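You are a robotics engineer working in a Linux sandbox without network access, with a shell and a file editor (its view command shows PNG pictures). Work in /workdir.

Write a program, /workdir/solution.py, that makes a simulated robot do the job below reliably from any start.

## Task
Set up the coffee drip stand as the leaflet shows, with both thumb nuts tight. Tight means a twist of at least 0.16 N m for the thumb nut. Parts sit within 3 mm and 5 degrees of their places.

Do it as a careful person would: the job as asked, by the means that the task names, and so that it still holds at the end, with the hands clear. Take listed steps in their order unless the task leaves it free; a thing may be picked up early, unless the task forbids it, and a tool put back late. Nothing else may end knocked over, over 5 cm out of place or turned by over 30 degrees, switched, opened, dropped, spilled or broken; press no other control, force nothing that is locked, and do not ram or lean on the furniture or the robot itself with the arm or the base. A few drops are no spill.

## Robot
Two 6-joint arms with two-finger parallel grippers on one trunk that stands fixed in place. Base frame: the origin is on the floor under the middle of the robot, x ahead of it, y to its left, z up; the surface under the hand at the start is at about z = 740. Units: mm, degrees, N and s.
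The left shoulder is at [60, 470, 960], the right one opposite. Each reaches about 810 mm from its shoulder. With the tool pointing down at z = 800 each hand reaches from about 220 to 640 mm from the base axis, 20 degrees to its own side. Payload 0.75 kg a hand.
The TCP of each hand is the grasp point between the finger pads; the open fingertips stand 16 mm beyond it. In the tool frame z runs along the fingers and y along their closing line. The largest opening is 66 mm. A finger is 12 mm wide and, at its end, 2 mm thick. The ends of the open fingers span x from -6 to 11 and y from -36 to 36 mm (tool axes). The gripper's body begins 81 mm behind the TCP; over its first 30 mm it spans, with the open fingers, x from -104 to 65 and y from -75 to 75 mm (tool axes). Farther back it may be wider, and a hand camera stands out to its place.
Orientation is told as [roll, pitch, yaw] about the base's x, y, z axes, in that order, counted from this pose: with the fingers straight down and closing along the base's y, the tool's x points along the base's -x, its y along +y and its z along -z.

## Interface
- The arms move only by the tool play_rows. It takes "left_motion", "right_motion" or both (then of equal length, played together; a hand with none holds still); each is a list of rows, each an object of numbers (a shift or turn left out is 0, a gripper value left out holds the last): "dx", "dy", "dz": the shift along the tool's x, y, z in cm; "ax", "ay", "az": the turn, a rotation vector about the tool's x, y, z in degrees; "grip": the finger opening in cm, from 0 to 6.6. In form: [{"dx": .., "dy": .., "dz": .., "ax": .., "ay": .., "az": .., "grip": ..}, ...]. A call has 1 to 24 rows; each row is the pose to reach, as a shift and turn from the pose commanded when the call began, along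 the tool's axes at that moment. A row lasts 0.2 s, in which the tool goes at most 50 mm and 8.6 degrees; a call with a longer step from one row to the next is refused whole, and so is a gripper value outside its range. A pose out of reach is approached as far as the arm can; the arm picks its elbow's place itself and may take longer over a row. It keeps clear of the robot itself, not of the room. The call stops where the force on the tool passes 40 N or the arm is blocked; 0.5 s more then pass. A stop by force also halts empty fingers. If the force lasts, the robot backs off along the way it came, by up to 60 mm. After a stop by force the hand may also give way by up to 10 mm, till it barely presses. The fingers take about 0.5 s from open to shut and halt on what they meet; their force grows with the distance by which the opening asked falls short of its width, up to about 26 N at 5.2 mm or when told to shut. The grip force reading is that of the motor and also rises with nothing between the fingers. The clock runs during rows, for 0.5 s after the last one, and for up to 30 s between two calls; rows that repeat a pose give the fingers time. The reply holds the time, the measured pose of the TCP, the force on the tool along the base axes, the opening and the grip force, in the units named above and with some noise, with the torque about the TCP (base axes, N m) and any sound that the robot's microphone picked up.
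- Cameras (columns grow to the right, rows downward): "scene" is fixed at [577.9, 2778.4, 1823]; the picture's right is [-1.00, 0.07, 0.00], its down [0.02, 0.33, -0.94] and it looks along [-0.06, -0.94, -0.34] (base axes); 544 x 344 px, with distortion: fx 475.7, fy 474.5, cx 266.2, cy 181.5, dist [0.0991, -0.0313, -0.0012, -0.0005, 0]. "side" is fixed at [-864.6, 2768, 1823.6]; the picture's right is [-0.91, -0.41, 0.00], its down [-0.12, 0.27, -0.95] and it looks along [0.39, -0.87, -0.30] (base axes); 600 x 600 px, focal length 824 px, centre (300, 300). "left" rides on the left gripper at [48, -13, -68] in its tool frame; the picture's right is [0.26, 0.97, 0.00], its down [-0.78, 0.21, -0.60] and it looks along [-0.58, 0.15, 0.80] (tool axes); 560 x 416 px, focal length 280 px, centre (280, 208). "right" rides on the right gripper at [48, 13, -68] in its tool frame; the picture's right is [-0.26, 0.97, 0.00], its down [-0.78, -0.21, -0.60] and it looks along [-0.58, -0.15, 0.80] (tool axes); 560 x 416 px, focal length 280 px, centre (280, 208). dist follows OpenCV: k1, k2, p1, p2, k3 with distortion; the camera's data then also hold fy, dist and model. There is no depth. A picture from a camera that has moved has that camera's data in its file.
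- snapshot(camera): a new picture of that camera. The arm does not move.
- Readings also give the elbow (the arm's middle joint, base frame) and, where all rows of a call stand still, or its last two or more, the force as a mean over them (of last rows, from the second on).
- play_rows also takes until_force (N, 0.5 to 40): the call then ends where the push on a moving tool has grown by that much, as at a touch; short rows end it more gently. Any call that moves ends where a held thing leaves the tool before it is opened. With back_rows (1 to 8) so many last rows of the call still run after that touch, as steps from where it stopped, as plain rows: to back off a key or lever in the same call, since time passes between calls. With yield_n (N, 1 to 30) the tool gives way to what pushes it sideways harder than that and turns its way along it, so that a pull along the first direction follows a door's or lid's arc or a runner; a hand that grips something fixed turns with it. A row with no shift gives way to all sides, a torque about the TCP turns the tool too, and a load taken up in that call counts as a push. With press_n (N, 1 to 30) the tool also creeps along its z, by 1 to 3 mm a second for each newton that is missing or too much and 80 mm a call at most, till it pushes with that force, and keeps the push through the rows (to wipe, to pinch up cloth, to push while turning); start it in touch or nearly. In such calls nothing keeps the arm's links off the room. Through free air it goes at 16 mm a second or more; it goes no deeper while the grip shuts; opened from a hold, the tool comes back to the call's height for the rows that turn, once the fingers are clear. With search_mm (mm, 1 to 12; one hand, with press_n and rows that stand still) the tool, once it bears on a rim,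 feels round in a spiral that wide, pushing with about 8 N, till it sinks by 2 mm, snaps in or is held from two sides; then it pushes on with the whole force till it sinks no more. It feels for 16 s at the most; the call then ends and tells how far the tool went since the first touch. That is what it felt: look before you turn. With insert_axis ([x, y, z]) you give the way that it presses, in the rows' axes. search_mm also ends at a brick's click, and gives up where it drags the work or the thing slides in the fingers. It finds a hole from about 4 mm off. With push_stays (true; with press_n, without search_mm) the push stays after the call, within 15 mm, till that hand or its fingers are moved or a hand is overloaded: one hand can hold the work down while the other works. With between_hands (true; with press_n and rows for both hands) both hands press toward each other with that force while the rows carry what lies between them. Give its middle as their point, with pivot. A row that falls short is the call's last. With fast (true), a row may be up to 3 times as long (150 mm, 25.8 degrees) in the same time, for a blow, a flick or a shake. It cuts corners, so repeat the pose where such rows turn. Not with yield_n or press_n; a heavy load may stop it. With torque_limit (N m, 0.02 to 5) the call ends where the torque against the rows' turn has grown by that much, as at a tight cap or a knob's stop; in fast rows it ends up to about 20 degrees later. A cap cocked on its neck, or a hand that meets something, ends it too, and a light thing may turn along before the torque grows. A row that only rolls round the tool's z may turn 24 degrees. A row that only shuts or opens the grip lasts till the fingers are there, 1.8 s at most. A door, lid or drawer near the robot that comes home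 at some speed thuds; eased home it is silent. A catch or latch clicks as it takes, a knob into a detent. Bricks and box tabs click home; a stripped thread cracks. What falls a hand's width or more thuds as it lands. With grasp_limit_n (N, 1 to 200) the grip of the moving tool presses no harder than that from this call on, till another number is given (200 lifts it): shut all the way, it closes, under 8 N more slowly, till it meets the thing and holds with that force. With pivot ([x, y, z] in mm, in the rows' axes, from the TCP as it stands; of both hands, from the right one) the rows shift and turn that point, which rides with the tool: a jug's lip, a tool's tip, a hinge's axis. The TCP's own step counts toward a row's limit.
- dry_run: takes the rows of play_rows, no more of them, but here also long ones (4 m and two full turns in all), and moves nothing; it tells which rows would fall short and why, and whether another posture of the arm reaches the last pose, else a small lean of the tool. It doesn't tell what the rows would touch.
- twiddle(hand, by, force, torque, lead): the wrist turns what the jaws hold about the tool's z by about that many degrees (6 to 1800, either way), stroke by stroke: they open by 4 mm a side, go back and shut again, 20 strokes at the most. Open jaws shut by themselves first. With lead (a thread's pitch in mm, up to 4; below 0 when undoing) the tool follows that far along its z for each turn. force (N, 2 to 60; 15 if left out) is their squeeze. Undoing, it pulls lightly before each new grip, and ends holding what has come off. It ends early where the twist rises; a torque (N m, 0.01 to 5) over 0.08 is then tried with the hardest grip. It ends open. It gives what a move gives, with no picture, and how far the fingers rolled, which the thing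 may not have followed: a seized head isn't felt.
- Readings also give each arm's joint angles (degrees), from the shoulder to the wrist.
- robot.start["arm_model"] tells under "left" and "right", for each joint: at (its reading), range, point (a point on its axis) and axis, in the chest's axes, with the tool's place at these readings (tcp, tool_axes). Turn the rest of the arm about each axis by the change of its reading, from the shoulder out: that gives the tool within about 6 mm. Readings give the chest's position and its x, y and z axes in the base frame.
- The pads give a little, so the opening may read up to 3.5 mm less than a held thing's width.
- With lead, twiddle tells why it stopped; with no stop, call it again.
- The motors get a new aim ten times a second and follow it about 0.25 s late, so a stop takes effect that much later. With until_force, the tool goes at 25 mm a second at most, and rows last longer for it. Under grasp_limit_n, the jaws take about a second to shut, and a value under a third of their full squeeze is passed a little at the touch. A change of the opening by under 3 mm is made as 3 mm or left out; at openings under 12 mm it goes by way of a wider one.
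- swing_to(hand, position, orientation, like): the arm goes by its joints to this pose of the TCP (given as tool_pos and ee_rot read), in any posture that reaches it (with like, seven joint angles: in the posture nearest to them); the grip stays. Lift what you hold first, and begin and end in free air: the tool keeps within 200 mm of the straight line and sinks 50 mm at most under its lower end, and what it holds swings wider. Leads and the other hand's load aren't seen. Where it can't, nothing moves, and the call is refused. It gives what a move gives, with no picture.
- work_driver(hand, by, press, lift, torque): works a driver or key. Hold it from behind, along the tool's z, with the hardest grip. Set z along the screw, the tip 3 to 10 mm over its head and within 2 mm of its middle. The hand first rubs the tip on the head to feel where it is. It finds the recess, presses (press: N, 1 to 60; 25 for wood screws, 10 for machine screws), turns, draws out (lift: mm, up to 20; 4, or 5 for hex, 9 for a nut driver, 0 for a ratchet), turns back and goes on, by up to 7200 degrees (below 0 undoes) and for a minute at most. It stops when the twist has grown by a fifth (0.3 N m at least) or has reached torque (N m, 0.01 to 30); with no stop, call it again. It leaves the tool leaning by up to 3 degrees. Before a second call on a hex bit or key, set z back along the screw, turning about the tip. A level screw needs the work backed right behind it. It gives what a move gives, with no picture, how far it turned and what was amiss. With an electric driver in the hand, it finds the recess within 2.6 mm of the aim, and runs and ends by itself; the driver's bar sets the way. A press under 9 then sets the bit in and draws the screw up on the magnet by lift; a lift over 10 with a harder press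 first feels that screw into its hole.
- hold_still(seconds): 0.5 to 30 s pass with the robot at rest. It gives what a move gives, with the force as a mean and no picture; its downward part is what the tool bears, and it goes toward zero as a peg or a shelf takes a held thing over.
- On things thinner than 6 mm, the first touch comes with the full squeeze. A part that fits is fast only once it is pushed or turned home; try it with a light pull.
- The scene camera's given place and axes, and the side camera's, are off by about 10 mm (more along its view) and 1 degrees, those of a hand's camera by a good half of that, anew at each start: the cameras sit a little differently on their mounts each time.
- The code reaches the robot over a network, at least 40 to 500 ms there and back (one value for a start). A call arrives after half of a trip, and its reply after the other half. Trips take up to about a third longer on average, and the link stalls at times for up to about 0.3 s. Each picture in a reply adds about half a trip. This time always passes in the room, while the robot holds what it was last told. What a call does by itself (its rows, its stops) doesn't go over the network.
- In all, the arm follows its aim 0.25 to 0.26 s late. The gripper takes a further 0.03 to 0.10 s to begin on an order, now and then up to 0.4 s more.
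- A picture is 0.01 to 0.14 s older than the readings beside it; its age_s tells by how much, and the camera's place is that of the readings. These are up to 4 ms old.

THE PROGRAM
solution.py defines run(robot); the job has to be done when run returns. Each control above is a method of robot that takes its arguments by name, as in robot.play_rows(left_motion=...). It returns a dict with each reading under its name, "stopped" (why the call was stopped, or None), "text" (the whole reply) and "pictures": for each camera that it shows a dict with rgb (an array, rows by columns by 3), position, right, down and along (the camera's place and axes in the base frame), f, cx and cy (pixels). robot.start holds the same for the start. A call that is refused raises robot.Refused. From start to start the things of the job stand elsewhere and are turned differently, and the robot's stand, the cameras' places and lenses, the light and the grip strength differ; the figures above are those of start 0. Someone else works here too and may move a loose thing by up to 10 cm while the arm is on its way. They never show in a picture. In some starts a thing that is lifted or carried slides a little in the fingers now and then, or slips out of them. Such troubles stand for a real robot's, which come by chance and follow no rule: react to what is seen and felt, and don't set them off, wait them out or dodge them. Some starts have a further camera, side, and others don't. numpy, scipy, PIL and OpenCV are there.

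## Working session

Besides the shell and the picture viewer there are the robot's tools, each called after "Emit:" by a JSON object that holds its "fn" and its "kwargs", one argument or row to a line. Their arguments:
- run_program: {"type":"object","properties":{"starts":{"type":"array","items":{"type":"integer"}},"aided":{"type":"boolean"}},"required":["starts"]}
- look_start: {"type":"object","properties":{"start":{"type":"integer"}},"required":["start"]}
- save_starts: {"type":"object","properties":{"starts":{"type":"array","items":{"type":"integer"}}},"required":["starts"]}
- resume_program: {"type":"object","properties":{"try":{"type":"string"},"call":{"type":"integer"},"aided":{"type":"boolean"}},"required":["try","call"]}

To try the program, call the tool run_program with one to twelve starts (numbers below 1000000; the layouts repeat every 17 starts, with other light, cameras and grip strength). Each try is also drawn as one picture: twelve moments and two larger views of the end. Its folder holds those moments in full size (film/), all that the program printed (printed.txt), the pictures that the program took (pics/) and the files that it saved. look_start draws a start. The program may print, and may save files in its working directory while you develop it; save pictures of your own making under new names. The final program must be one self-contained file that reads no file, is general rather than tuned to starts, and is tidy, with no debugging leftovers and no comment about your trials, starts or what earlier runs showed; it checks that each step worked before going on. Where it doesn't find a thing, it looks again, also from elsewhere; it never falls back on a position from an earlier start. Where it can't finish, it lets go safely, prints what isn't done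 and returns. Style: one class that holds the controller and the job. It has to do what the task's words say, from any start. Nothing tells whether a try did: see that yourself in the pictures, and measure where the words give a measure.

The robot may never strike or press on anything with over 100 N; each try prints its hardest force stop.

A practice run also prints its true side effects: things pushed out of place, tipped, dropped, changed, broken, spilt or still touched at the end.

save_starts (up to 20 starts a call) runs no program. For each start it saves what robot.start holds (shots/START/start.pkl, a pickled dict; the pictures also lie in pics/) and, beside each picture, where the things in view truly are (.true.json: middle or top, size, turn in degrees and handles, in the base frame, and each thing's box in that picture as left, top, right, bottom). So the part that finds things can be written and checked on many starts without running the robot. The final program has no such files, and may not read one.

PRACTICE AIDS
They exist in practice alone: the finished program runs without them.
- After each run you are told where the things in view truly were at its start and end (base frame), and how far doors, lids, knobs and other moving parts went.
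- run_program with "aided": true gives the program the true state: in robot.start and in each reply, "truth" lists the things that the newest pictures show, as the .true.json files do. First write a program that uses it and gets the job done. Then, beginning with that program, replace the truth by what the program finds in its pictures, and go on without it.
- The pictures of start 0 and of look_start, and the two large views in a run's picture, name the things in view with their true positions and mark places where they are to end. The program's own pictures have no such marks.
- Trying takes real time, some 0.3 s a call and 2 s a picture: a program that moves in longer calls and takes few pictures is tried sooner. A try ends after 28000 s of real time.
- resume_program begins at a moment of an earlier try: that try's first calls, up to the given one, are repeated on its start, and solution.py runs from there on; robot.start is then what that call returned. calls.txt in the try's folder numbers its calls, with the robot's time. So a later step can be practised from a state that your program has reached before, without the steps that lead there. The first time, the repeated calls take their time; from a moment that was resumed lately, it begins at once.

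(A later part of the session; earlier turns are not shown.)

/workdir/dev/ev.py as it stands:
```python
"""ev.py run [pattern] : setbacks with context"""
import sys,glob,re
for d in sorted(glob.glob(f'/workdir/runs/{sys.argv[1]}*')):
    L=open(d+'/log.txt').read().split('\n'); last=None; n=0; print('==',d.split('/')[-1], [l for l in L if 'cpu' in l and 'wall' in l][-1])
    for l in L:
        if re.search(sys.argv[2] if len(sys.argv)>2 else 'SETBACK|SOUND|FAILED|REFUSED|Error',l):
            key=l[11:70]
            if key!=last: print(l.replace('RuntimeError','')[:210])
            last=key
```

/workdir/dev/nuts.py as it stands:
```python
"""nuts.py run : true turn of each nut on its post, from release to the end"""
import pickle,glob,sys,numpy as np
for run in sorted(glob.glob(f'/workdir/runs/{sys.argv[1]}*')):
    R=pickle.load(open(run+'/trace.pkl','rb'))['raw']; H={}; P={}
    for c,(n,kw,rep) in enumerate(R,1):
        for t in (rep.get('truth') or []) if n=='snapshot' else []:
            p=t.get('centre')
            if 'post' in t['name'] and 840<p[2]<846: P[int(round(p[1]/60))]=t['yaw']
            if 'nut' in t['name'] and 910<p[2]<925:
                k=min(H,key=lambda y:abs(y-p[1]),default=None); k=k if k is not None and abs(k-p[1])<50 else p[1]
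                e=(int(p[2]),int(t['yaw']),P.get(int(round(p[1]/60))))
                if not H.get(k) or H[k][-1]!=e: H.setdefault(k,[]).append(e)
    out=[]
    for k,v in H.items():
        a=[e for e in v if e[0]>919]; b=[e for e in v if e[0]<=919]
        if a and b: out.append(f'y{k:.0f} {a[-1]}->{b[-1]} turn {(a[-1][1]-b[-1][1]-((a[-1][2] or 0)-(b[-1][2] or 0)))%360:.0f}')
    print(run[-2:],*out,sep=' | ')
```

Emit:
{"fn": "run_program", "kwargs": {
  "starts": [205,212,204,210,213,215,206,216,217,218,219,220],
  "aided": true
}}

```text
start 205: the program ran to its end; ended at 2272 s after 1082 calls; force stops 0; side effects: none; picture: runs/027_start205/film.png
truly, at the start (base frame, mm): drip pan middle [673.0, 364.0, 757.0], turned 160.0 degrees; drip grid middle [638.0, -275.0, 766.0], turned -90.0 degrees; stand bridge middle [392.0, 31.0, 762.0], turned -90.0 degrees; coffee brush middle [420.0, -360.0, 787.0], turned -90.0 degrees; coffee beaker middle [508.0, 239.0, 785.0], turned -70.0 degrees; filter cup middle [530.0, -195.0, 777.0], turned -90.0 degrees; press disc middle [436.0, -206.0, 767.0], turned 85.0 degrees; filter lid middle [440.0, -275.0, 761.0], turned -90.0 degrees; stand post middle [480.0, 415.0, 825.0], turned -90.0 degrees; coffee beaker middle [510.0, 348.0, 785.0], turned 25.0 degrees; filter cup middle [530.0, -283.0, 777.0], turned -90.0 degrees; press disc middle [486.0, -408.0, 767.0], turned 161.0 degrees; filter lid middle [372.0, 434.0, 759.0], turned -128.0 degrees; stand post middle [545.0, 415.0, 825.0], turned -90.0 degrees; thumb nut middle [652.0, 167.0, 755.0], turned -151.0 degrees; thumb nut middle [361.0, 256.0, 749.0], turned 120.0 degrees
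truly, at the end (base frame, mm): drip pan middle [560.0, 16.0, 775.0], turned 90.0 degrees; drip grid middle [559.0, 16.0, 788.0], turned -90.0 degrees; stand bridge middle [561.0, 16.0, 902.0], turned -90.0 degrees; coffee brush middle [561.0, 15.0, 917.0], turned -15.0 degrees; coffee beaker middle [558.0, -36.0, 821.0], turned -128.0 degrees; filter cup middle [561.0, -36.0, 921.0], turned -138.0 degrees; press disc middle [561.0, -35.0, 930.0], turned 39.0 degrees; filter lid middle [561.0, -36.0, 957.0], turned -30.0 degrees; stand post middle [560.0, 145.0, 843.0], turned -2.0 degrees; coffee beaker middle [560.0, 68.0, 821.0], turned -93.0 degrees; filter cup middle [560.0, 68.0, 921.0], turned -148.0 degrees; press disc middle [561.0, 68.0, 930.0], turned -165.0 degrees; filter lid middle [560.0, 68.0, 957.0], turned 60.0 degrees; stand post middle [560.0, -115.0, 843.0], turned -3.0 degrees; thumb nut middle [560.0, -115.0, 915.0], turned 91.0 degrees; thumb nut middle [560.0, 145.0, 915.0], turned 100.0 degrees
1082 calls 2272s shove None; 84:the left arm was stopped: stopped in ; 133:the left arm was stopped: stopped in; 2

start 212: the program ran to its end; ended at 2139 s after 1053 calls; force stops 0; side effects: none; picture: runs/027_start212/film.png
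truly, at the start (base frame, mm): drip pan middle [605.0, 306.0, 757.0], turned 60.0 degrees; drip grid middle [588.0, -325.0, 766.0], turned -90.0 degrees; stand bridge middle [352.0, -15.0, 762.0], turned -100.0 degrees; coffee brush middle [370.0, -410.0, 787.0], turned -90.0 degrees; coffee beaker middle [471.0, 204.0, 785.0], turned 92.0 degrees; filter cup middle [480.0, -245.0, 777.0], turned -90.0 degrees; press disc middle [361.0, -244.0, 767.0], turned -92.0 degrees; filter lid middle [352.0, -351.0, 761.0], turned -12.0 degrees; stand post middle [430.0, 365.0, 825.0], turned -90.0 degrees; coffee beaker middle [362.0, 415.0, 782.0], turned 1.0 degrees; filter cup middle [497.0, -335.0, 777.0], turned 4.0 degrees; press disc middle [433.0, -412.0, 767.0], turned -29.0 degrees; filter lid middle [348.0, 295.0, 761.0], turned -15.0 degrees; stand post middle [495.0, 365.0, 825.0], turned -90.0 degrees; thumb nut middle [311.0, 217.0, 749.0], turned 105.0 degrees; thumb nut middle [404.0, 215.0, 755.0], turned 147.0 degrees
truly, at the end (base frame, mm): drip pan middle [511.0, -34.0, 775.0], turned -90.0 degrees; drip grid middle [510.0, -34.0, 788.0], turned -90.0 degrees; stand bridge middle [510.0, -35.0, 902.0], turned -90.0 degrees; coffee brush middle [510.0, -35.0, 917.0], turned 61.0 degrees; coffee beaker middle [510.0, -87.0, 821.0], turned 31.0 degrees; filter cup middle [510.0, 16.0, 921.0], turned -108.0 degrees; filter lid middle [510.0, -88.0, 957.0], turned 93.0 degrees; stand post middle [509.0, 95.0, 843.0], turned -2.0 degrees; coffee beaker middle [510.0, 19.0, 821.0], turned 31.0 degrees; filter cup middle [510.0, -88.0, 921.0], turned 96.0 degrees; press disc middle [510.0, -88.0, 930.0], turned 51.0 degrees; filter lid middle [511.0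, 16.0, 957.0], turned -119.0 degrees; stand post middle [510.0, -164.0, 843.0], turned -2.0 degrees; thumb nut middle [510.0, -164.0, 915.0], turned -159.0 degrees; thumb nut middle [509.0, 95.0, 915.0], turned -165.0 degrees
1053 calls 2139s shove None; 72:the left arm was stopped: stopped in ; 743:the cup is not where it was; 2

start 204: the program ran to its end; ended at 1764 s after 921 calls; force stops 0; side effects: none; picture: runs/027_start204/film.png
truly, at the start (base frame, mm): drip pan middle [574.0, 412.0, 757.0], turned 91.0 degrees; drip grid middle [538.0, -275.0, 766.0], turned -90.0 degrees; stand bridge middle [326.0, 74.0, 762.0], turned -96.0 degrees; coffee brush middle [320.0, -360.0, 787.0], turned -90.0 degrees; coffee beaker middle [422.0, 230.0, 785.0], turned -90.0 degrees; filter cup middle [418.0, -177.0, 777.0], turned 87.0 degrees; press disc middle [417.0, -398.0, 767.0], turned -103.0 degrees; filter lid middle [320.0, -220.0, 761.0], turned 55.0 degrees; stand post middle [380.0, 415.0, 825.0], turned -90.0 degrees; coffee beaker middle [536.0, 224.0, 785.0], turned 86.0 degrees; filter cup middle [430.0, -283.0, 777.0], turned -90.0 degrees; press disc middle [293.0, -428.0, 764.0], turned -179.0 degrees; filter lid middle [316.0, 340.0, 761.0], turned -166.0 degrees; stand post middle [445.0, 415.0, 825.0], turned -90.0 degrees; thumb nut middle [309.0, 427.0, 755.0], turned -129.0 degrees; thumb nut middle [436.0, 374.0, 755.0], turned 176.0 degrees
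truly, at the end (base frame, mm): drip pan middle [462.0, 16.0, 775.0], turned -91.0 degrees; drip grid middle [461.0, 16.0, 788.0], turned -91.0 degrees; stand bridge middle [461.0, 16.0, 902.0], turned -91.0 degrees; coffee brush middle [462.0, 17.0, 917.0], turned -139.0 degrees; coffee beaker middle [462.0, 68.0, 821.0], turned 2.0 degrees; filter cup middle [463.0, 68.0, 921.0], turned -4.0 degrees; press disc middle [462.0, 68.0, 930.0], turned 21.0 degrees; filter lid middle [460.0, -36.0, 957.0], turned -20.0 degrees; stand post middle [464.0, 146.0, 843.0], turned -3.0 degrees; coffee beaker middle [460.0, -36.0, 821.0], turned 168.0 degrees; filter cup middle [460.0, -36.0, 921.0], turned 0.0 degrees; press disc middle [460.0, -35.0, 930.0], turned 0.0 degrees; filter lid middle [462.0, 68.0, 957.0], turned 118.0 degrees; stand post middle [461.0, -114.0, 843.0], turned -93.0 degrees; thumb nut middle [464.0, 146.0, 915.0], turned -144.0 degrees; thumb nut middle [461.0, -114.0, 915.0], turned -60.0 degrees
921 calls 1764s shove None; 205:the beaker sits askew; 1

start 210: the program ran to its end; ended at 2187 s after 1122 calls; force stops 0; side effects: none; picture: runs/027_start210/film.png
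truly, at the start (base frame, mm): drip pan middle [682.0, 255.0, 757.0], turned -90.0 degrees; drip grid middle [746.0, -361.0, 762.0], turned -125.0 degrees; stand bridge middle [468.0, -35.0, 762.0], turned -90.0 degrees; coffee brush middle [470.0, -410.0, 787.0], turned -90.0 degrees; coffee beaker middle [574.0, 195.0, 785.0], turned 91.0 degrees; filter cup middle [580.0, -245.0, 777.0], turned -90.0 degrees; press disc middle [451.0, -235.0, 767.0], turned -102.0 degrees; filter lid middle [490.0, -325.0, 761.0], turned -90.0 degrees; stand post middle [530.0, 365.0, 825.0], turned -90.0 degrees; coffee beaker middle [443.0, 394.0, 785.0], turned 123.0 degrees; filter cup middle [580.0, -333.0, 777.0], turned -90.0 degrees; press disc middle [463.0, -478.0, 764.0], turned -134.0 degrees; filter lid middle [456.0, 260.0, 761.0], turned -80.0 degrees; stand post middle [595.0, 365.0, 825.0], turned -90.0 degrees; thumb nut middle [501.0, 152.0, 755.0], turned -49.0 degrees; thumb nut middle [414.0, 148.0, 753.0], turned -87.0 degrees
truly, at the end (base frame, mm): drip pan middle [608.0, -36.0, 775.0], turned -90.0 degrees; drip grid middle [608.0, -37.0, 788.0], turned -90.0 degrees; stand bridge middle [608.0, -35.0, 902.0], turned -90.0 degrees; coffee brush middle [608.0, -35.0, 917.0], turned 1.0 degrees; coffee beaker middle [608.0, 16.0, 821.0], turned 137.0 degrees; filter cup middle [608.0, -88.0, 921.0], turned -134.0 degrees; filter lid middle [608.0, -87.0, 957.0], turned -14.0 degrees; stand post middle [609.0, -166.0, 843.0], turned 177.0 degrees; coffee beaker middle [607.0, -88.0, 821.0], turned 154.0 degrees; filter cup middle [608.0, 16.0, 921.0], turned -149.0 degrees; press disc middle [608.0, -87.0, 930.0], turned 76.0 degrees; filter lid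 middle [608.0, 16.0, 957.0], turned -169.0 degrees; stand post middle [609.0, 94.0, 843.0], turned 0.0 degrees; thumb nut middle [609.0, -166.0, 915.0], turned -175.0 degrees; thumb nut middle [609.0, 94.0, 915.0], turned -37.0 degrees
1122 calls 2187s shove None; 165:the pan does not go in; 1

start 213: the program ran to its end; ended at 2008 s after 934 calls; force stops 0; side effects: none; picture: runs/027_start213/film.png
truly, at the start (base frame, mm): drip pan middle [626.0, 329.0, 757.0], turned 134.0 degrees; drip grid middle [601.0, -443.0, 762.0], turned -75.0 degrees; stand bridge middle [385.0, -21.0, 762.0], turned 85.0 degrees; coffee brush middle [370.0, -410.0, 787.0], turned -90.0 degrees; coffee beaker middle [462.0, 267.0, 785.0], turned 91.0 degrees; filter cup middle [555.0, -241.0, 777.0], turned 105.0 degrees; press disc middle [371.0, -302.0, 767.0], turned 143.0 degrees; filter lid middle [458.0, -444.0, 761.0], turned 141.0 degrees; stand post middle [430.0, 365.0, 825.0], turned -90.0 degrees; coffee beaker middle [565.0, 172.0, 785.0], turned 5.0 degrees; filter cup middle [480.0, -333.0, 777.0], turned -90.0 degrees; press disc middle [345.0, -479.0, 764.0], turned 121.0 degrees; filter lid middle [340.0, 340.0, 761.0], turned -100.0 degrees; stand post middle [495.0, 365.0, 825.0], turned -90.0 degrees; thumb nut middle [311.0, 194.0, 749.0], turned 86.0 degrees; thumb nut middle [373.0, 237.0, 755.0], turned -136.0 degrees
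truly, at the end (base frame, mm): drip pan middle [510.0, -35.0, 775.0], turned 91.0 degrees; drip grid middle [510.0, -35.0, 788.0], turned -90.0 degrees; stand bridge middle [509.0, -35.0, 902.0], turned 91.0 degrees; coffee brush middle [510.0, -34.0, 917.0], turned -88.0 degrees; coffee beaker middle [509.0, 17.0, 821.0], turned -1.0 degrees; filter cup middle [508.0, 17.0, 921.0], turned 44.0 degrees; press disc middle [507.0, 18.0, 930.0], turned -125.0 degrees; filter lid middle [510.0, -86.0, 957.0], turned -113.0 degrees; stand post middle [508.0, 96.0, 843.0], turned -2.0 degrees; coffee beaker middle [510.0, -85.0, 821.0], turned -39.0 degrees; filter cup middle [510.0, -86.0, 921.0], turned 16.0 degrees; press disc middle [511.0, -87.0, 930.0], turned -75.0 degrees; filter lid middle [508.0, 17.0, 957.0], turned -38.0 degrees; stand post middle [511.0, -164.0, 843.0], turned -2.0 degrees; thumb nut middle [511.0, -164.0, 915.0], turned 56.0 degrees; thumb nut middle [508.0, 96.0, 915.0], turned 0.0 degrees
934 calls 2008s shove None; 213:the beaker sits askew; 1

start 215: the program ran to its end; ended at 2297 s after 1003 calls; force stops 0; side effects: none; picture: runs/027_start215/film.png
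truly, at the start (base frame, mm): drip pan middle [638.0, 197.0, 757.0], turned 72.0 degrees; drip grid middle [647.0, -491.0, 762.0], turned 176.0 degrees; stand bridge middle [368.0, -135.0, 762.0], turned -90.0 degrees; coffee brush middle [370.0, -510.0, 787.0], turned -90.0 degrees; coffee beaker middle [460.0, 164.0, 785.0], turned -17.0 degrees; filter cup middle [480.0, -345.0, 777.0], turned -90.0 degrees; press disc middle [485.0, -420.0, 767.0], turned 53.0 degrees; filter lid middle [390.0, -425.0, 761.0], turned -90.0 degrees; stand post middle [430.0, 265.0, 825.0], turned -90.0 degrees; coffee beaker middle [328.0, 183.0, 785.0], turned -13.0 degrees; filter cup middle [573.0, -396.0, 777.0], turned 97.0 degrees; press disc middle [313.0, -344.0, 766.0], turned -100.0 degrees; filter lid middle [354.0, 275.0, 761.0], turned -62.0 degrees; stand post middle [495.0, 265.0, 825.0], turned -90.0 degrees; thumb nut middle [361.0, 112.0, 755.0], turned -133.0 degrees; thumb nut middle [605.0, -87.0, 755.0], turned 173.0 degrees
truly, at the end (base frame, mm): drip pan middle [512.0, -135.0, 775.0], turned 90.0 degrees; drip grid middle [512.0, -135.0, 788.0], turned -90.0 degrees; stand bridge middle [511.0, -136.0, 902.0], turned -90.0 degrees; coffee brush middle [512.0, -135.0, 917.0], turned -91.0 degrees; coffee beaker middle [513.0, -83.0, 821.0], turned -76.0 degrees; filter cup middle [511.0, -187.0, 921.0], turned 118.0 degrees; press disc middle [511.0, -187.0, 930.0], turned -98.0 degrees; filter lid middle [511.0, -187.0, 957.0], turned 104.0 degrees; stand post middle [512.0, -5.0, 843.0], turned -92.0 degrees; coffee beaker middle [511.0, -186.0, 821.0], turned 1.0 degrees; filter cup middle [511.0, -84.0, 921.0], turned -174.0 degrees; filter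 lid middle [511.0, -84.0, 957.0], turned -153.0 degrees; thumb nut middle [512.0, -5.0, 915.0], turned 55.0 degrees; thumb nut middle [510.0, -266.0, 915.0], turned -30.0 degrees; sugar pot middle [505.0, 617.0, 766.0], turned -125.0 degrees; prep board middle [480.0, -135.0, 755.0], turned -90.0 degrees
1003 calls 2296s shove None; 0

start 206: the program ran to its end; ended at 2175 s after 1061 calls; force stops 0; side effects: none; picture: runs/027_start206/film.png
truly, at the start (base frame, mm): drip pan middle [632.0, 255.0, 757.0], turned -90.0 degrees; drip grid middle [638.0, -325.0, 766.0], turned -90.0 degrees; stand bridge middle [418.0, -35.0, 762.0], turned -90.0 degrees; coffee brush middle [420.0, -410.0, 787.0], turned -90.0 degrees; coffee beaker middle [514.0, 199.0, 785.0], turned -100.0 degrees; filter cup middle [607.0, -484.0, 773.0], turned -171.0 degrees; press disc middle [534.0, -249.0, 767.0], turned 13.0 degrees; filter lid middle [482.0, -441.0, 761.0], turned -74.0 degrees; stand post middle [480.0, 365.0, 825.0], turned -90.0 degrees; coffee beaker middle [382.0, 343.0, 785.0], turned 87.0 degrees; filter cup middle [482.0, -349.0, 777.0], turned 154.0 degrees; press disc middle [363.0, -316.0, 766.0], turned -91.0 degrees; filter lid middle [376.0, 248.0, 761.0], turned -81.0 degrees; stand post middle [545.0, 365.0, 825.0], turned -90.0 degrees; thumb nut middle [419.0, 158.0, 755.0], turned -135.0 degrees; thumb nut middle [360.0, 163.0, 749.0], turned 126.0 degrees
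truly, at the end (base frame, mm): drip pan middle [559.0, -34.0, 775.0], turned -89.0 degrees; drip grid middle [559.0, -35.0, 788.0], turned -90.0 degrees; stand bridge middle [561.0, -35.0, 902.0], turned -90.0 degrees; coffee brush middle [562.0, -34.0, 917.0], turned -91.0 degrees; coffee beaker middle [561.0, -87.0, 821.0], turned 170.0 degrees; filter cup middle [560.0, 17.0, 921.0], turned -36.0 degrees; press disc middle [560.0, 16.0, 930.0], turned -32.0 degrees; filter lid middle [561.0, -88.0, 957.0], turned -119.0 degrees; stand post middle [559.0, 95.0, 843.0], turned -2.0 degrees; coffee beaker middle [559.0, 18.0, 821.0], turned -2.0 degrees; filter cup middle [561.0, -87.0, 921.0], turned 126.0 degrees; press disc middle [561.0, -87.0, 930.0], turned 111.0 degrees; filter lid middle [560.0, 17.0, 957.0], turned -156.0 degrees; stand post middle [561.0, -164.0, 843.0], turned -1.0 degrees; thumb nut middle [562.0, -164.0, 915.0], turned -36.0 degrees; thumb nut middle [560.0, 95.0, 915.0], turned -32.0 degrees
1061 calls 2175s shove None; 156:the right arm was stopped: stopped i; 712:the cup is not where it was; 893:the disc is not where it was; 3

start 216: the program ran to its end; ended at 1789 s after 972 calls; force stops 0; side effects: none; picture: runs/027_start216/film.png
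truly, at the start (base frame, mm): drip pan middle [689.0, 324.0, 757.0], turned 22.0 degrees; drip grid middle [675.0, -334.0, 762.0], turned -29.0 degrees; stand bridge middle [418.0, 15.0, 762.0], turned -90.0 degrees; coffee brush middle [420.0, -360.0, 787.0], turned -90.0 degrees; coffee beaker middle [522.0, 230.0, 785.0], turned -90.0 degrees; filter cup middle [556.0, -180.0, 777.0], turned 89.0 degrees; press disc middle [380.0, -172.0, 767.0], turned 1.0 degrees; filter lid middle [413.0, -257.0, 761.0], turned 135.0 degrees; stand post middle [480.0, 415.0, 825.0], turned -90.0 degrees; coffee beaker middle [522.0, 320.0, 785.0], turned -90.0 degrees; filter cup middle [635.0, -188.0, 777.0], turned 150.0 degrees; press disc middle [504.0, -377.0, 767.0], turned 176.0 degrees; filter lid middle [413.0, 226.0, 761.0], turned 12.0 degrees; stand post middle [545.0, 415.0, 825.0], turned -90.0 degrees; thumb nut middle [650.0, 95.0, 755.0], turned 74.0 degrees; thumb nut middle [363.0, 309.0, 752.0], turned 43.0 degrees
truly, at the end (base frame, mm): drip pan middle [561.0, 16.0, 775.0], turned -90.0 degrees; drip grid middle [560.0, 16.0, 788.0], turned -90.0 degrees; stand bridge middle [561.0, 15.0, 902.0], turned -90.0 degrees; coffee brush middle [562.0, 14.0, 917.0], turned 150.0 degrees; coffee beaker middle [561.0, -36.0, 821.0], turned 165.0 degrees; filter cup middle [561.0, 66.0, 921.0], turned 59.0 degrees; press disc middle [562.0, 66.0, 930.0], turned 3.0 degrees; filter lid middle [562.0, -38.0, 957.0], turned -151.0 degrees; stand post middle [560.0, 145.0, 843.0], turned -91.0 degrees; coffee beaker middle [560.0, 68.0, 821.0], turned -166.0 degrees; filter cup middle [561.0, -38.0, 921.0], turned 146.0 degrees; press disc middle [560.0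, -38.0, 930.0], turned 130.0 degrees; filter lid middle [561.0, 66.0, 957.0], turned -49.0 degrees; stand post middle [561.0, -114.0, 843.0], turned 178.0 degrees; thumb nut middle [561.0, -114.0, 915.0], turned -73.0 degrees; thumb nut middle [560.0, 145.0, 915.0], turned -163.0 degrees
972 calls 1789s shove nut; 376:the stand has moved; 411:the stand has moved; 2

start 217: the program ran to its end; ended at 1931 s after 925 calls; force stops 0; side effects: none; picture: runs/027_start217/film.png
truly, at the start (base frame, mm): drip pan middle [626.0, 350.0, 757.0], turned -170.0 degrees; drip grid middle [588.0, -325.0, 766.0], turned -90.0 degrees; stand bridge middle [368.0, -35.0, 762.0], turned -90.0 degrees; coffee brush middle [370.0, -410.0, 787.0], turned -90.0 degrees; coffee beaker middle [455.0, 215.0, 785.0], turned -84.0 degrees; filter cup middle [480.0, -245.0, 777.0], turned -90.0 degrees; press disc middle [380.0, -251.0, 767.0], turned 1.0 degrees; filter lid middle [390.0, -325.0, 761.0], turned -90.0 degrees; stand post middle [430.0, 365.0, 825.0], turned -90.0 degrees; coffee beaker middle [352.0, 413.0, 782.0], turned 82.0 degrees; filter cup middle [485.0, -319.0, 777.0], turned 5.0 degrees; press disc middle [440.0, -472.0, 766.0], turned -63.0 degrees; filter lid middle [378.0, 300.0, 761.0], turned -90.0 degrees; stand post middle [495.0, 365.0, 825.0], turned -90.0 degrees; thumb nut middle [445.0, 294.0, 755.0], turned -35.0 degrees; thumb nut middle [357.0, 155.0, 755.0], turned -27.0 degrees
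truly, at the end (base frame, mm): drip pan middle [511.0, -35.0, 775.0], turned 90.0 degrees; drip grid middle [512.0, -34.0, 788.0], turned -90.0 degrees; stand bridge middle [510.0, -35.0, 902.0], turned -90.0 degrees; coffee brush middle [510.0, -34.0, 917.0], turned 61.0 degrees; coffee beaker middle [511.0, -87.0, 821.0], turned -115.0 degrees; filter cup middle [510.0, -87.0, 921.0], turned 180.0 degrees; press disc middle [510.0, -87.0, 930.0], turned 77.0 degrees; filter lid middle [510.0, -87.0, 957.0], turned 0.0 degrees; stand post middle [510.0, 95.0, 843.0], turned -2.0 degrees; coffee beaker middle [510.0, 18.0, 821.0], turned -96.0 degrees; filter cup middle [510.0, 16.0, 921.0], turned -40.0 degrees; press disc middle [509.0, 16.0, 930.0], turned 57.0 degrees; filter lid middle [510.0, 16.0, 957.0], turned -60.0 degrees; stand post middle [510.0, -165.0, 843.0], turned 88.0 degrees; thumb nut middle [510.0, 95.0, 915.0], turned -94.0 degrees; thumb nut middle [510.0, -165.0, 915.0], turned 108.0 degrees
925 calls 1931s shove beaker; 169:the stand has moved; 1

start 218: the program ran to its end; ended at 2022 s after 966 calls; force stops 0; side effects: none; picture: runs/027_start218/film.png
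truly, at the start (base frame, mm): drip pan middle [590.0, 387.0, 757.0], turned 93.0 degrees; drip grid middle [588.0, -325.0, 766.0], turned -90.0 degrees; stand bridge middle [368.0, -35.0, 762.0], turned -90.0 degrees; coffee brush middle [370.0, -410.0, 787.0], turned -90.0 degrees; coffee beaker middle [376.0, 290.0, 785.0], turned -100.0 degrees; filter cup middle [480.0, -245.0, 777.0], turned -90.0 degrees; press disc middle [332.0, -254.0, 767.0], turned 153.0 degrees; filter lid middle [395.0, -345.0, 761.0], turned 96.0 degrees; stand post middle [430.0, 365.0, 825.0], turned -90.0 degrees; coffee beaker middle [656.0, 220.0, 782.0], turned 8.0 degrees; filter cup middle [546.0, -485.0, 773.0], turned 31.0 degrees; press disc middle [470.0, -321.0, 767.0], turned -162.0 degrees; filter lid middle [356.0, 375.0, 761.0], turned 96.0 degrees; stand post middle [495.0, 365.0, 825.0], turned -90.0 degrees; thumb nut middle [328.0, 185.0, 755.0], turned -8.0 degrees; thumb nut middle [581.0, 227.0, 755.0], turned -26.0 degrees
truly, at the end (base frame, mm): drip pan middle [511.0, -34.0, 775.0], turned 90.0 degrees; drip grid middle [511.0, -35.0, 788.0], turned -90.0 degrees; stand bridge middle [510.0, -35.0, 902.0], turned -90.0 degrees; coffee brush middle [510.0, -35.0, 917.0], turned 63.0 degrees; coffee beaker middle [510.0, 18.0, 821.0], turned 170.0 degrees; filter cup middle [510.0, 17.0, 921.0], turned -2.0 degrees; press disc middle [510.0, -87.0, 930.0], turned -132.0 degrees; filter lid middle [510.0, -87.0, 957.0], turned -174.0 degrees; stand post middle [510.0, 95.0, 843.0], turned -2.0 degrees; coffee beaker middle [511.0, -87.0, 821.0], turned -22.0 degrees; filter cup middle [510.0, -87.0, 921.0], turned 169.0 degrees; press disc middle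 [510.0, 18.0, 930.0], turned -77.0 degrees; filter lid middle [510.0, 17.0, 957.0], turned 123.0 degrees; stand post middle [510.0, -165.0, 843.0], turned 88.0 degrees; thumb nut middle [510.0, -165.0, 915.0], turned 120.0 degrees; thumb nut middle [510.0, 94.0, 915.0], turned -56.0 degrees
966 calls 2022s shove lid; 312:the right arm was stopped: stopped i; 400:the nut is not where it was; 843:the stand has moved; 3

start 219: the program ran to its end; ended at 1812 s after 980 calls; force stops 0; side effects: none; picture: runs/027_start219/film.png
truly, at the start (base frame, mm): drip pan middle [601.0, 320.0, 757.0], turned 103.0 degrees; drip grid middle [652.0, -391.0, 762.0], turned -42.0 degrees; stand bridge middle [368.0, -35.0, 762.0], turned -90.0 degrees; coffee brush middle [370.0, -410.0, 787.0], turned -90.0 degrees; coffee beaker middle [472.0, 180.0, 785.0], turned -90.0 degrees; filter cup middle [475.0, -256.0, 777.0], turned 19.0 degrees; press disc middle [390.0, -240.0, 767.0], turned -90.0 degrees; filter lid middle [368.0, -330.0, 761.0], turned 5.0 degrees; stand post middle [430.0, 365.0, 825.0], turned -90.0 degrees; coffee beaker middle [472.0, 270.0, 785.0], turned -90.0 degrees; filter cup middle [480.0, -333.0, 777.0], turned -90.0 degrees; press disc middle [432.0, -421.0, 767.0], turned -54.0 degrees; filter lid middle [378.0, 300.0, 761.0], turned -90.0 degrees; stand post middle [495.0, 365.0, 825.0], turned -90.0 degrees; thumb nut middle [383.0, 218.0, 755.0], turned -9.0 degrees; thumb nut middle [314.0, 151.0, 753.0], turned -99.0 degrees
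truly, at the end (base frame, mm): drip pan middle [510.0, -34.0, 775.0], turned 90.0 degrees; drip grid middle [510.0, -35.0, 788.0], turned -90.0 degrees; stand bridge middle [509.0, -34.0, 902.0], turned -90.0 degrees; coffee brush middle [509.0, -35.0, 917.0], turned 61.0 degrees; coffee beaker middle [510.0, -87.0, 821.0], turned -148.0 degrees; filter cup middle [509.0, 19.0, 921.0], turned -27.0 degrees; press disc middle [509.0, 18.0, 930.0], turned -30.0 degrees; filter lid middle [510.0, -87.0, 957.0], turned 110.0 degrees; stand post middle [509.0, 95.0, 843.0], turned -2.0 degrees; coffee beaker middle [510.0, 18.0, 821.0], turned 163.0 degrees; filter cup middle [510.0, -86.0, 921.0], turned 0.0 degrees; press disc middle [511.0, -87.0, 930.0], turned 37.0 degrees; filter lid middle [509.0, 19.0, 957.0], turned -179.0 degrees; stand post middle [510.0, -165.0, 843.0], turned 88.0 degrees; thumb nut middle [509.0, 95.0, 915.0], turned 127.0 degrees; thumb nut middle [510.0, -165.0, 915.0], turned -62.0 degrees
980 calls 1812s shove cup; 661:the stand has moved; 1

start 220: the program ran to its end; ended at 2084 s after 1063 calls; force stops 0; side effects: none; picture: runs/027_start220/film.png
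truly, at the start (base frame, mm): drip pan middle [683.0, 362.0, 757.0], turned -77.0 degrees; drip grid middle [686.0, -359.0, 762.0], turned -90.0 degrees; stand bridge middle [418.0, 15.0, 762.0], turned -90.0 degrees; coffee brush middle [420.0, -360.0, 787.0], turned -90.0 degrees; coffee beaker middle [522.0, 230.0, 785.0], turned -90.0 degrees; filter cup middle [618.0, -182.0, 777.0], turned -15.0 degrees; press disc middle [509.0, -180.0, 767.0], turned -108.0 degrees; filter lid middle [504.0, -421.0, 760.0], turned 148.0 degrees; stand post middle [480.0, 415.0, 825.0], turned -90.0 degrees; coffee beaker middle [556.0, 346.0, 785.0], turned 59.0 degrees; filter cup middle [545.0, -270.0, 777.0], turned 99.0 degrees; press disc middle [595.0, -413.0, 767.0], turned -155.0 degrees; filter lid middle [421.0, 305.0, 761.0], turned -102.0 degrees; stand post middle [545.0, 415.0, 825.0], turned -90.0 degrees; thumb nut middle [430.0, 213.0, 755.0], turned -90.0 degrees; thumb nut middle [363.0, 374.0, 751.0], turned -64.0 degrees
truly, at the end (base frame, mm): drip pan middle [561.0, 14.0, 775.0], turned -90.0 degrees; drip grid middle [560.0, 14.0, 788.0], turned -90.0 degrees; stand bridge middle [561.0, 15.0, 902.0], turned -90.0 degrees; coffee brush middle [561.0, 14.0, 917.0], turned -14.0 degrees; coffee beaker middle [560.0, -38.0, 821.0], turned -91.0 degrees; filter cup middle [561.0, -37.0, 921.0], turned -44.0 degrees; press disc middle [561.0, -36.0, 930.0], turned -139.0 degrees; filter lid middle [561.0, -36.0, 957.0], turned -112.0 degrees; stand post middle [560.0, 145.0, 843.0], turned -2.0 degrees; coffee beaker middle [560.0, 66.0, 821.0], turned -61.0 degrees; filter cup middle [561.0, 67.0, 921.0], turned 41.0 degrees; press disc middle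 [560.0, 66.0, 930.0], turned -127.0 degrees; filter lid middle [561.0, 67.0, 957.0], turned -161.0 degrees; stand post middle [561.0, -115.0, 843.0], turned -92.0 degrees; thumb nut middle [560.0, 145.0, 915.0], turned 137.0 degrees; thumb nut middle [561.0, -115.0, 915.0], turned -67.0 degrees
1063 calls 2084s shove beaker; 211:the stand has moved; 1
```

```bash
cd /workdir; cat dev/seated.py | head -30; python3 dev/seated.py 027 2>&1 | cut -c1-250; python3 dev/nuts.py 027 2>&1 | cut -c1-200; python3 dev/ev.py 027 'SETBACK|FAILED|SHOVED|FOUND|EXC|FOLLOWED' | cut -c1-170; awk '$1>=355 && $1<=440' runs/027_start216/log.txt | cut -c1-170
```

```text
"""seated.py run : true offsets of the seated parts from the posts' frame, at their last sighting"""
import pickle,glob,sys,numpy as np
Zs={'drip pan':775,'drip grid':788,'coffee beaker':821,'stand post':843,'stand bridge':902,'thumb nut':915,'filter cup':921,'press disc':930,'filter lid':957,'coffee brush':917}
Ys={'coffee beaker':52,'stand post':130,'thumb nut':130,'filter cup':52,'press disc':52,'filter lid':52}
for run in sorted(glob.glob(f'/workdir/runs/{sys.argv[1]}*')):
    R=pickle.load(open(run+'/trace.pkl','rb'))['raw']; H={}
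    b=pickle.load(open(run+'/before_pan.pkl','rb'))['board'][:2,3]
    for c,(n,kw,rep) in enumerate(R,1):
        for t in (rep.get('truth') or []) if n=='snapshot' else []:
            p=np.array(t.get('centre',[0,0,0])); nm=t['name']
            if nm in Zs and abs(p[2]-Zs[nm])<3 and abs(p[0]-b[0])<20 and abs(p[1]-b[1])<150:
                k=(nm,np.sign(p[1]-b[1]) if nm in Ys else 0); H.setdefault(k,[])
                if not H[k] or (H[k][-1][1]!=p).any(): H[k].append((c,p))
    if ('stand post',1) not in H or ('stand post',-1) not in H: continue
    A,B=H['stand post',1][-1][1][:2],H['stand post',-1][-1][1][:2]; o=(A+B)/2; ey=(A-B)/np.linalg.norm(A-B); M=np.array([[ey[1],-ey[0]],ey])
    print(run[-3:],o,*[f"{k[0].split()[1][:4]}{'+-'[int(k[1]<0)] if k[1] else ''}({x:.0f},{y:.0f})" for k,v in H.items() if k[0] not in('stand post','thumb nut') for x,y in [M@(v[-1][1][:2]-o)-[0,k[1]*Ys.get(k[0],0)]]])
    if len(sys.argv)>2:
        for k,v in H.items():
            if sys.argv[2] in k[0]: print('   ',k,*[f'{c}:{p[:2]}' for c,p in v])
204 [462.5  16. ] pan(-0,-0) grid(-1,-0) beak-(-2,-0) beak+(-1,-0) brid(-1,-0) cup+(-0,0) cup-(-2,-0) disc+(-1,-0) disc-(-2,1) lid+(-1,-0) lid-(-2,-0) brus(-1,1)
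205 [560.  15.] pan(0,1) grid(-1,1) beak-(-2,1) beak+(0,1) brid(1,1) cup+(0,1) cup-(1,1) disc-(1,2) disc+(1,1) lid+(0,1) lid-(1,1) brus(1,0)
206 [560.  -34.5] pan(-1,1) grid(-1,-0) beak-(1,-1) beak+(-1,1) brid(1,-1) cup+(0,-1) cup-(1,-1) disc+(0,-2) disc-(1,-1) lid+(0,-1) lid-(1,-2) brus(2,0)
210 [609. -36.] pan(-1,0) grid(-1,-1) beak-(-2,0) beak+(-1,0) brid(-1,1) cup+(-1,0) cup-(-1,0) disc+(0,-1) disc-(-1,1) lid+(-1,0) lid-(-1,1) brus(-1,1)
212 [509.5 -34.5] pan(2,0) grid(1,0) beak-(0,-1) beak+(1,1) brid(0,-1) cup+(1,-2) cup-(0,-2) disc+(2,-2) disc-(0,-2) lid+(2,-2) lid-(0,-2) brus(0,-1)
213 [509.5 -34. ] pan(0,-1) grid(0,-1) beak-(-0,1) beak+(0,-1) brid(-1,-1) cup+(-1,-1) cup-(-0,-0) disc+(-2,0) disc-(1,-1) lid+(-1,-1) lid-(-0,-0) brus(0,-0)
215 [ 511.  -135.5] pan(1,1) grid(1,1) beak+(2,1) beak-(0,2) brid(0,-0) cup-(0,1) cup+(-0,-1) disc+(-0,-1) disc-(0,1) lid+(-0,-1) lid-(0,1) brus(1,1)
216 [560.5  15.5] pan(1,0) grid(-0,1) beak-(0,0) beak+(-0,1) brid(0,-1) cup+(1,-2) cup-(0,-2) disc+(2,-2) disc-(-1,-1) lid-(1,-2) lid+(1,-2) brus(1,-2)
217 [510. -35.] pan(1,0) grid(2,1) beak-(1,0) beak+(0,1) brid(0,0) cup+(0,-1) cup-(0,0) disc+(-1,-1) disc-(0,0) lid+(0,-1) lid-(0,0) brus(0,1)
218 [510. -35.] pan(1,1) grid(1,0) beak-(1,0) beak+(0,1) brid(0,0) cup+(0,0) cup-(0,0) disc+(0,1) disc-(0,0) lid+(0,0) lid-(0,0) brus(0,0)
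219 [509.5 -35. ] pan(1,1) grid(0,-0) beak-(0,-0) beak+(1,1) brid(-0,1) cup+(-0,2) cup-(0,1) disc+(-0,1) disc-(1,-0) lid+(-0,2) lid-(0,-0) brus(-0,0)
220 [560.5  15. ] pan(0,-1) grid(-1,-1) beak-(-1,-1) beak+(-0,-1) brid(0,-0) cup+(1,-0) cup-(0,-0) disc-(0,1) disc+(-0,-1) lid-(0,1) lid+(1,-0) brus(0,-1)
04 | y-115 (922, 55, -90.0)->(915, -60, -93.0) turn 112 | y145 (922, -40, 0.0)->(915, -144, -3.0) turn 101
05 | y145 (922, -140, 0.0)->(915, 100, -2.0) turn 118 | y-115 (922, -153, 0.0)->(915, 91, -3.0) turn 113
06 | y-165 (922, 134, 1.0)->(915, -36, -1.0) turn 168 | y95 (922, 82, 0.0)->(915, -32, -2.0) turn 112
10 | y94 (922, 84, 0.0)->(915, -37, 0.0) turn 121 | y-165 (922, -33, -180.0)->(915, -175, 177.0) turn 139
12 | y95 (922, 42, 0.0)->(915, -165, -2.0) turn 205 | y-165 (922, -45, 0.0)->(915, -159, -2.0) turn 112
13 | y95 (922, 119, 0.0)->(915, 0, -2.0) turn 117 | y-165 (922, 175, 0.0)->(915, 56, -2.0) turn 117
15 | y-5 (922, -134, -90.0)->(915, 55, -92.0) turn 169 | y-266 (922, 82, -180.0)->(915, -30, 178.0) turn 110
16 | y-115 (922, 44, -179.0)->(915, -73, 178.0) turn 114 | y145 (922, 17, -90.0)->(915, -163, -91.0) turn 179
17 | y-165 (922, -147, 90.0)->(915, 108, 88.0) turn 103 | y95 (922, 53, 0.0)->(915, -94, -2.0) turn 145
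18 | y-165 (922, -122, 90.0)->(915, 120, 88.0) turn 116 | y93 (922, 60, 0.0)->(915, -56, -2.0) turn 114
19 | y-165 (922, 58, 91.0)->(915, -62, 88.0) turn 117 | y93 (922, -113, 0.0)->(915, 127, -2.0) turn 118
20 | y-115 (922, 50, -90.0)->(915, -67, -92.0) turn 115 | y145 (922, -59, 0.0)->(915, 137, -2.0) turn 162
== 027_start204  921  1764 cpu 132 wall 2985
 158   294   FOLLOWED beaker 0.02 [-19.1  32.9 -18.5  26.4  15.4  -0.2]
 205   404 SETBACK ('the beaker sits askew')
 286   534   FOLLOWED post 0.41 [ 0.1  0.9 -1.7  0.5  0.   0.1]
 326   607   FOLLOWED post 0.41 [ 3.4  0.1  2.4  0.1 -2.3 -0.1]
 445   810   FOLLOWED nut 0.33 [-1.   1.6  7.3 -0.4  5.9  0.5]
== 027_start205 1082  2272 cpu 127 wall 3745
  84   188 SETBACK ('the left arm was stopped: stopped in row 8 (left hand): the held thing left the tool; the commanded pose is now the measured one')
 415   813   FOLLOWED post 0.34 [ 4.   0.3  1.1  0.2 -2.1 -0.1]
 501   972   FOLLOWED nut 0.40 [ 0.1  0.3  5.5 -3.2  3.7  0.6]
 858  1820   FOLLOWED cup 0.39 [-0.3 -0.1 -2.3  0.7 -0.9  0.1]
== 027_start206 1061  2175 cpu 175 wall 3732
 118   268   FOLLOWED pan 0.44 [-0.   1.   1.   0.3  0.  -0. ]
 156   334 SETBACK ('the right arm was stopped: stopped in row 5 (right hand): the held thing left the tool; the commanded pose is now the measured one')
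 318   638   FOLLOWED post 0.57 [ 0.  -0.5  1.  -1.7 -0.1 -0. ]
 712  1503 SETBACK ('the cup is not where it was')
 868  1825   FOLLOWED disc 0.39 [-1.1 -1.  -0.4  1.1 -1.   0. ]
 893  1874 SETBACK ('the disc is not where it was')
== 027_start210 1122  2187 cpu 118 wall 3733
 104   198   FOLLOWED pan 0.45 [-0.2 -0.   0.6 -0.   0.3  0.3]
 165   338 SETBACK ('the pan does not go in')
== 027_start212 1053  2139 cpu 143 wall 3587
  72   159 SETBACK ('the left arm was stopped: stopped in row 8 (left hand): the held thing left the tool; the commanded pose is now the measured one')
 128   263   FOLLOWED pan 0.39 [-2.1 -1.8 -1.   0.3 -0.8  0.5]
 247   497   FOLLOWED beaker 0.39 [-0.1  0.2  3.8 -1.7 -0.   0. ]
 283   565   FOLLOWED post 0.41 [ 2.3  4.   1.5  2.5 -1.4 -0. ]
 344   678   FOLLOWED post 0.24 [ 5.2  0.2  4.   0.2 -3.  -0.1]
 743  1559 SETBACK ('the cup is not where it was')
== 027_start213  934  2008 cpu 139 wall 3237
 105   225   FOLLOWED pan 0.40 [-5.3  3.6  4.   0.1 -4.9  0.1]
 107   227   FOLLOWED pan 0.17 [ 5.5 -3.2 -3.9 -0.1  4.6 -0.2]
 181   376   FOLLOWED beaker 0.48 [-0.  -1.4  2.5 -1.6 -0.7 -0.6]
 213   461 SETBACK ('the beaker sits askew')
 238   508   FOLLOWED beaker 0.32 [-0.2  1.7  3.3 -0.1 -0.8  0.2]
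 289   600   FOLLOWED post 0.36 [ 1.3  1.4 -2.7  0.9 -0.8  0.1]
 333   689   FOLLOWED post 0.43 [-0.6  1.4  1.7 -0.2  0.4  0. ]
== 027_start215 1003  2296 cpu 103 wall 3728
 267   577   FOLLOWED post 0.37 [ 4.4  0.1  1.5 -0.  -3.2 -0.1]
 310   675   FOLLOWED post 0.55 [-1.   3.9  1.6 -2.6 -0.4  0.6]
 347   750   FOLLOWED post 0.49 [-1.4  2.4  8.9  1.9  1.  -0.2]
 352   765   FOLLOWED post 0.43 [ 0.2 -4.8 -8.5 -2.9 -0.5  0.1]
 801  1849   FOLLOWED cup 0.41 [ 0.4 -0.8 -1.8  2.8 -0.7 -0.1]
 805  1864   FOLLOWED disc 0.52 [-3.3 -0.2 -1.5  0.3  2.1  0.1]
== 027_start216  972  1789 cpu 118 wall 3250
 116   217   FOLLOWED pan 0.42 [-4.3  1.   2.2 -0.1 -4.5 -0. ]
 118   219   FOLLOWED pan 0.46 [ 2.4 -2.8  0.5 -0.8  2.3 -0.6]
 298   520   FOLLOWED post 0.50 [ 3.9  0.1  0.7  0.1 -2.2 -0. ]
 350   603 SHOVED -1
 376   659 SETBACK ('the stand has moved')
 814  1528   FOLLOWED disc 0.34 [-0.1 -0.6 -3.   0.   0.3 -0.2]
== 027_start217  925  1931 cpu 120 wall 3195
  91   197   FOLLOWED pan 0.47 [-0.1 -6.1  0.2  0.1  0.1 -0.1]
  95   210   FOLLOWED pan 0.37 [ 0.1  5.8  0.5 -0.  -0.1  0. ]
 144   296 SHOVED -1
 169   352 SETBACK ('the stand has moved')
 193   404   FOUND STAND [16.2 14.3  0.1  0.   0.   7. ]
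 344   700   FOLLOWED post 0.36 [ 4.8  0.1  1.8  0.1 -2.9 -0.1]
 743  1597   FOLLOWED disc 0.51 [-0.6 -3.4 -0.8 -2.8  0.4  0.1]
== 027_start218  966  2022 cpu 132 wall 3302
 166   356   FOLLOWED beaker 0.51 [-1.   0.4  1.  -0.5 -0.5 -0.1]
 228   474   FOLLOWED post 0.32 [-1.8 -2.7  0.1 -1.7  1.1 -0.1]
 250   518   FOLLOWED post 0.37 [-0.3  0.6 -2.4  0.3  0.   0.1]
 283   582   FOLLOWED post 0.54 [ 3.9  0.1  0.8  0.  -2.2 -0. ]
 312   638 SETBACK ('the right arm was stopped: stopped in row 7 (right hand): the held thing left the tool; the commanded pose is now the measured one')
 400   797 SETBACK ('the nut is not where it was')
 731  1566   FOLLOWED cup 0.38 [ 0.2  1.8 -1.5  2.9  0.1  0.2]
 819  1730 SHOVED 1
 843  1783 SETBACK ('the stand has moved')
 860  1821   FOUND STAND [-14.9   1.6   0.4   0.1   0.   -7. ]
== 027_start219  980  1812 cpu 128 wall 3048
 303   549   FOLLOWED post 0.48 [ 3.7  0.2  2.3  0.1 -2.2 -0. ]
 637  1230 SHOVED -1
 661  1274 SETBACK ('the stand has moved')
 678  1304   FOUND STAND [7.5 1.5 0.  0.  0.  7.2]
== 027_start220 1063  2084 cpu 136 wall 3611
 187   350 SHOVED 1
 211   396 SETBACK ('the stand has moved')
 244   472   FOUND STAND [-13.6  15.3   0.   -0.    0.   -7. ]
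 397   750   FOLLOWED post 0.18 [ 5.1  0.2  1.1  0.1 -2.8 -0. ]
 355   616   look l ?nut:0.69 
 356   618   settle 1 [ 0.3 -0.2  0.8]
 358   619   look l ?nut:0.65 
 359   621   settle 1 [-0.7 -0.5 -0.1]
 360   622   grip 0 -> 26.6 f20.1 moved [ 0.  -0.1  0.1]
 361   623 PUT nut left [ 528.6 -133.9  914.5] 
 363   624   look l *nut:0.64 | hand nut [-0.4  0.7  0.  -0.  -0.7  0.1] | off [-155.6  438.3 -152.8] tilt 47.4 sd 1.17
 367   638   settle 1 [-1.1 -0.8  2.8]
 369   639   look l post:0.00 *nut:0.63 | hand nut [-0.2  0.6 -0.1  0.1 -0.1  0.1] | off [-1.3 -1.  23.4] tilt 0.6 sd 1.42
 369   639   vantage 1.42->0.83 cpu 1.0 [ 528.8 -175.2 1024.9]
 372   646   look r base:0.02 post:0.17 *nut:0.80 | hand nut [-0.4  0.7  0.2 -0.  -0.4  0.1] | off [-0.9 -1.5 24.2] tilt 0.3 sd 0.98
 372   646   vantage 0.98->0.69 cpu 0.9 [ 527.7 -171.6 1033.1]
 376   659   look r base:0.03 *nut:0.42 | hand nut [-0.4  0.7  0.1 -0.  -0.5  0.1] | off [-1.1 -1.7 25.1] tilt 0.2 sd 0.74
 376   659   end off [-1.1 -1.7 25.1] tilt 0.2
 376   659 SETBACK RuntimeError('the stand has moved')
 377   660 PUT nut left [402.9  73.9 748. ] STAGED
 379   662   look l *nut:0.61 | hand nut [-0.3  0.7  0.   0.  -0.2  0.1] | off [ 123.9 -209.1  202.4] tilt 1.0 sd 3.13
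 383   676   settle 1 [-0.1  0.7  1.5]
 385   677   look l base:0.56 *nut:0.58 | hand nut [-0.2  0.7  0.3  0.1 -0.6  0.1] | off [-1.1  1.1 15.9] tilt 0.5 sd 2.33
 386   679   settle 1 [ 0.  -0.4  0.9]
 387   680   rub 0 [ 0.2 -1.1  1.2 -0.1 -0.2  0.1] F [-0.9, 2.6, 0.2] | off [ 0.3 -1.1 -1.3] tilt 0.2 sd 2.33
 388   682   grip 35 -> 34.6 f0.1 moved [ 0.1 -0.1  0.2]
 389   684   end off [ 0.4 -1.2 -0. ] tilt 0.0
 390   685   grip 66 -> 65.5 f0.0 moved [0. 0. 0.]
 390   685   plan cpu 0.7
 390   685 TAKE nut left  cost 0.6 at [482.7 158.2 747.9] tilt 0 grip [ 0.3  0.6 10.8] rel 30 lean 30 heading 14
 393   690   look l base:0.09 ?nut:0.73 
 394   692   settle 1 [-0.6 -0.7 -1.4]
 396   693   look l base:0.12 ?nut:0.73 
 397   695   settle 1 [-0.3 -0.2  0.1]
 398   696   grip 0 -> 26.6 f20.2 moved [ 0.1  0.7 -0. ]
 399   698 PUT nut left [564.4 123.5 914.6] 
 401   699   look l base:0.15 *nut:0.83 | hand nut [-0.1  0.7 -0.2 -0.2 -0.  -0. ] | off [ -82.4   35.5 -150.8] tilt 0.1 sd 2.18
 403   706   settle 1 [0.9 0.3 1.1]
 405   707   look l post:0.00 *nut:0.80 | hand nut [ 0.1  0.8 -0.2 -0.4  0.3 -0. ] | off [ 0.4  1.  21.5] tilt 0.4 sd 2.28
 405   707   vantage 2.28->1.57 cpu 0.3 [ 453.3   31.8 1052.5]
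 408   713   look r post:0.02 | hand nut [ 0.1  0.8 -0.2 -0.4  0.3 -0. ] | off [ 0.8  0.8 22.7] tilt 0.4 sd 2.28
 408   713   vantage 2.28->1.65 cpu 0.3 [ 418.5   38.2 1046.7]
 411   716   look r post:0.00 | hand nut [ 0.1  0.8 -0.2 -0.4  0.3 -0. ] | off [ 1.   0.8 23. ] tilt 0.4 sd 2.28
 411   716   end off [ 1.   0.8 23. ] tilt 0.4
 411   716 SETBACK RuntimeError('the stand has moved')
 412   718 PUT nut left [409.8   7.1 748. ] STAGED
 414   720   look l base:0.24 *nut:0.82 | hand nut [ 0.1  0.8 -0.2 -0.4  0.3 -0. ] | off [141.9 118.2 203.6] tilt 0.2 sd 1.01
 417   731   settle 1 [ 0.6  0.2 -0.9]
 419   732   look l base:0.61 *nut:0.84 | hand nut [ 0.1  0.8 -0.  -0.4  0.1 -0. ] | off [ 0.2  1.  14. ] tilt 0.3 sd 1.25
 419   732   settle 0 [0.1 1.1 8.9]
 420   734   rub 0 [ 0.7 -0.3  1.7 -0.1 -0.   0.1] F [0.2, -0.7, -0.7] | off [ 0.7 -0.4 -0.8] tilt 0.1 sd 1.25
 421   735   grip 35 -> 34.6 f0.0 moved [ 0.   0.1 -0. ]
 422   738   end off [ 0.7 -0.2 -0. ] tilt 0.0
 423   739   grip 66 -> 65.5 f0.0 moved [0. 0. 0.]
 423   739   plan cpu 0.8
 423   739 TAKE nut right  cost 0.2 at [424.3   4.2 747.9] tilt 0 grip [-0.5  0.3 10.6] rel 15 lean 15 heading -12
 428   753   look r base:0.57 ?nut:0.83 
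 429   755   settle 1 [-1.6 -0.1 -1.4]
 431   756   look r base:0.60 ?nut:0.83 
 432   758   settle 1 [-0.3 -0.4  1. ]
 433   759   grip 0 -> 26.6 f19.9 moved [0.1 0.4 0.5]
 434   761 PUT nut right [ 559.7 -122.3  914.5] 
 436   762   look r base:0.59 *nut:0.84 | hand nut [-0.  -0.  -0.1  0.3  0.2 -0. ] | off [-138.8  124.3 -161.7] tilt 1.5 sd 0.97
 438   768   settle 1 [-0.2  0.1  1.2]
 440   769   look r base:0.61 post:0.64 *nut:0.79 | hand nut [ 0.1  0.  -0.3  0.2  0.5 -0. ] | off [-0.4  0.7 22.2] tilt 0.1 sd 0.84
 440   769   vantage 0.84->0.64 cpu 0.4 [ 519.3   -2.2 1008. ]
```

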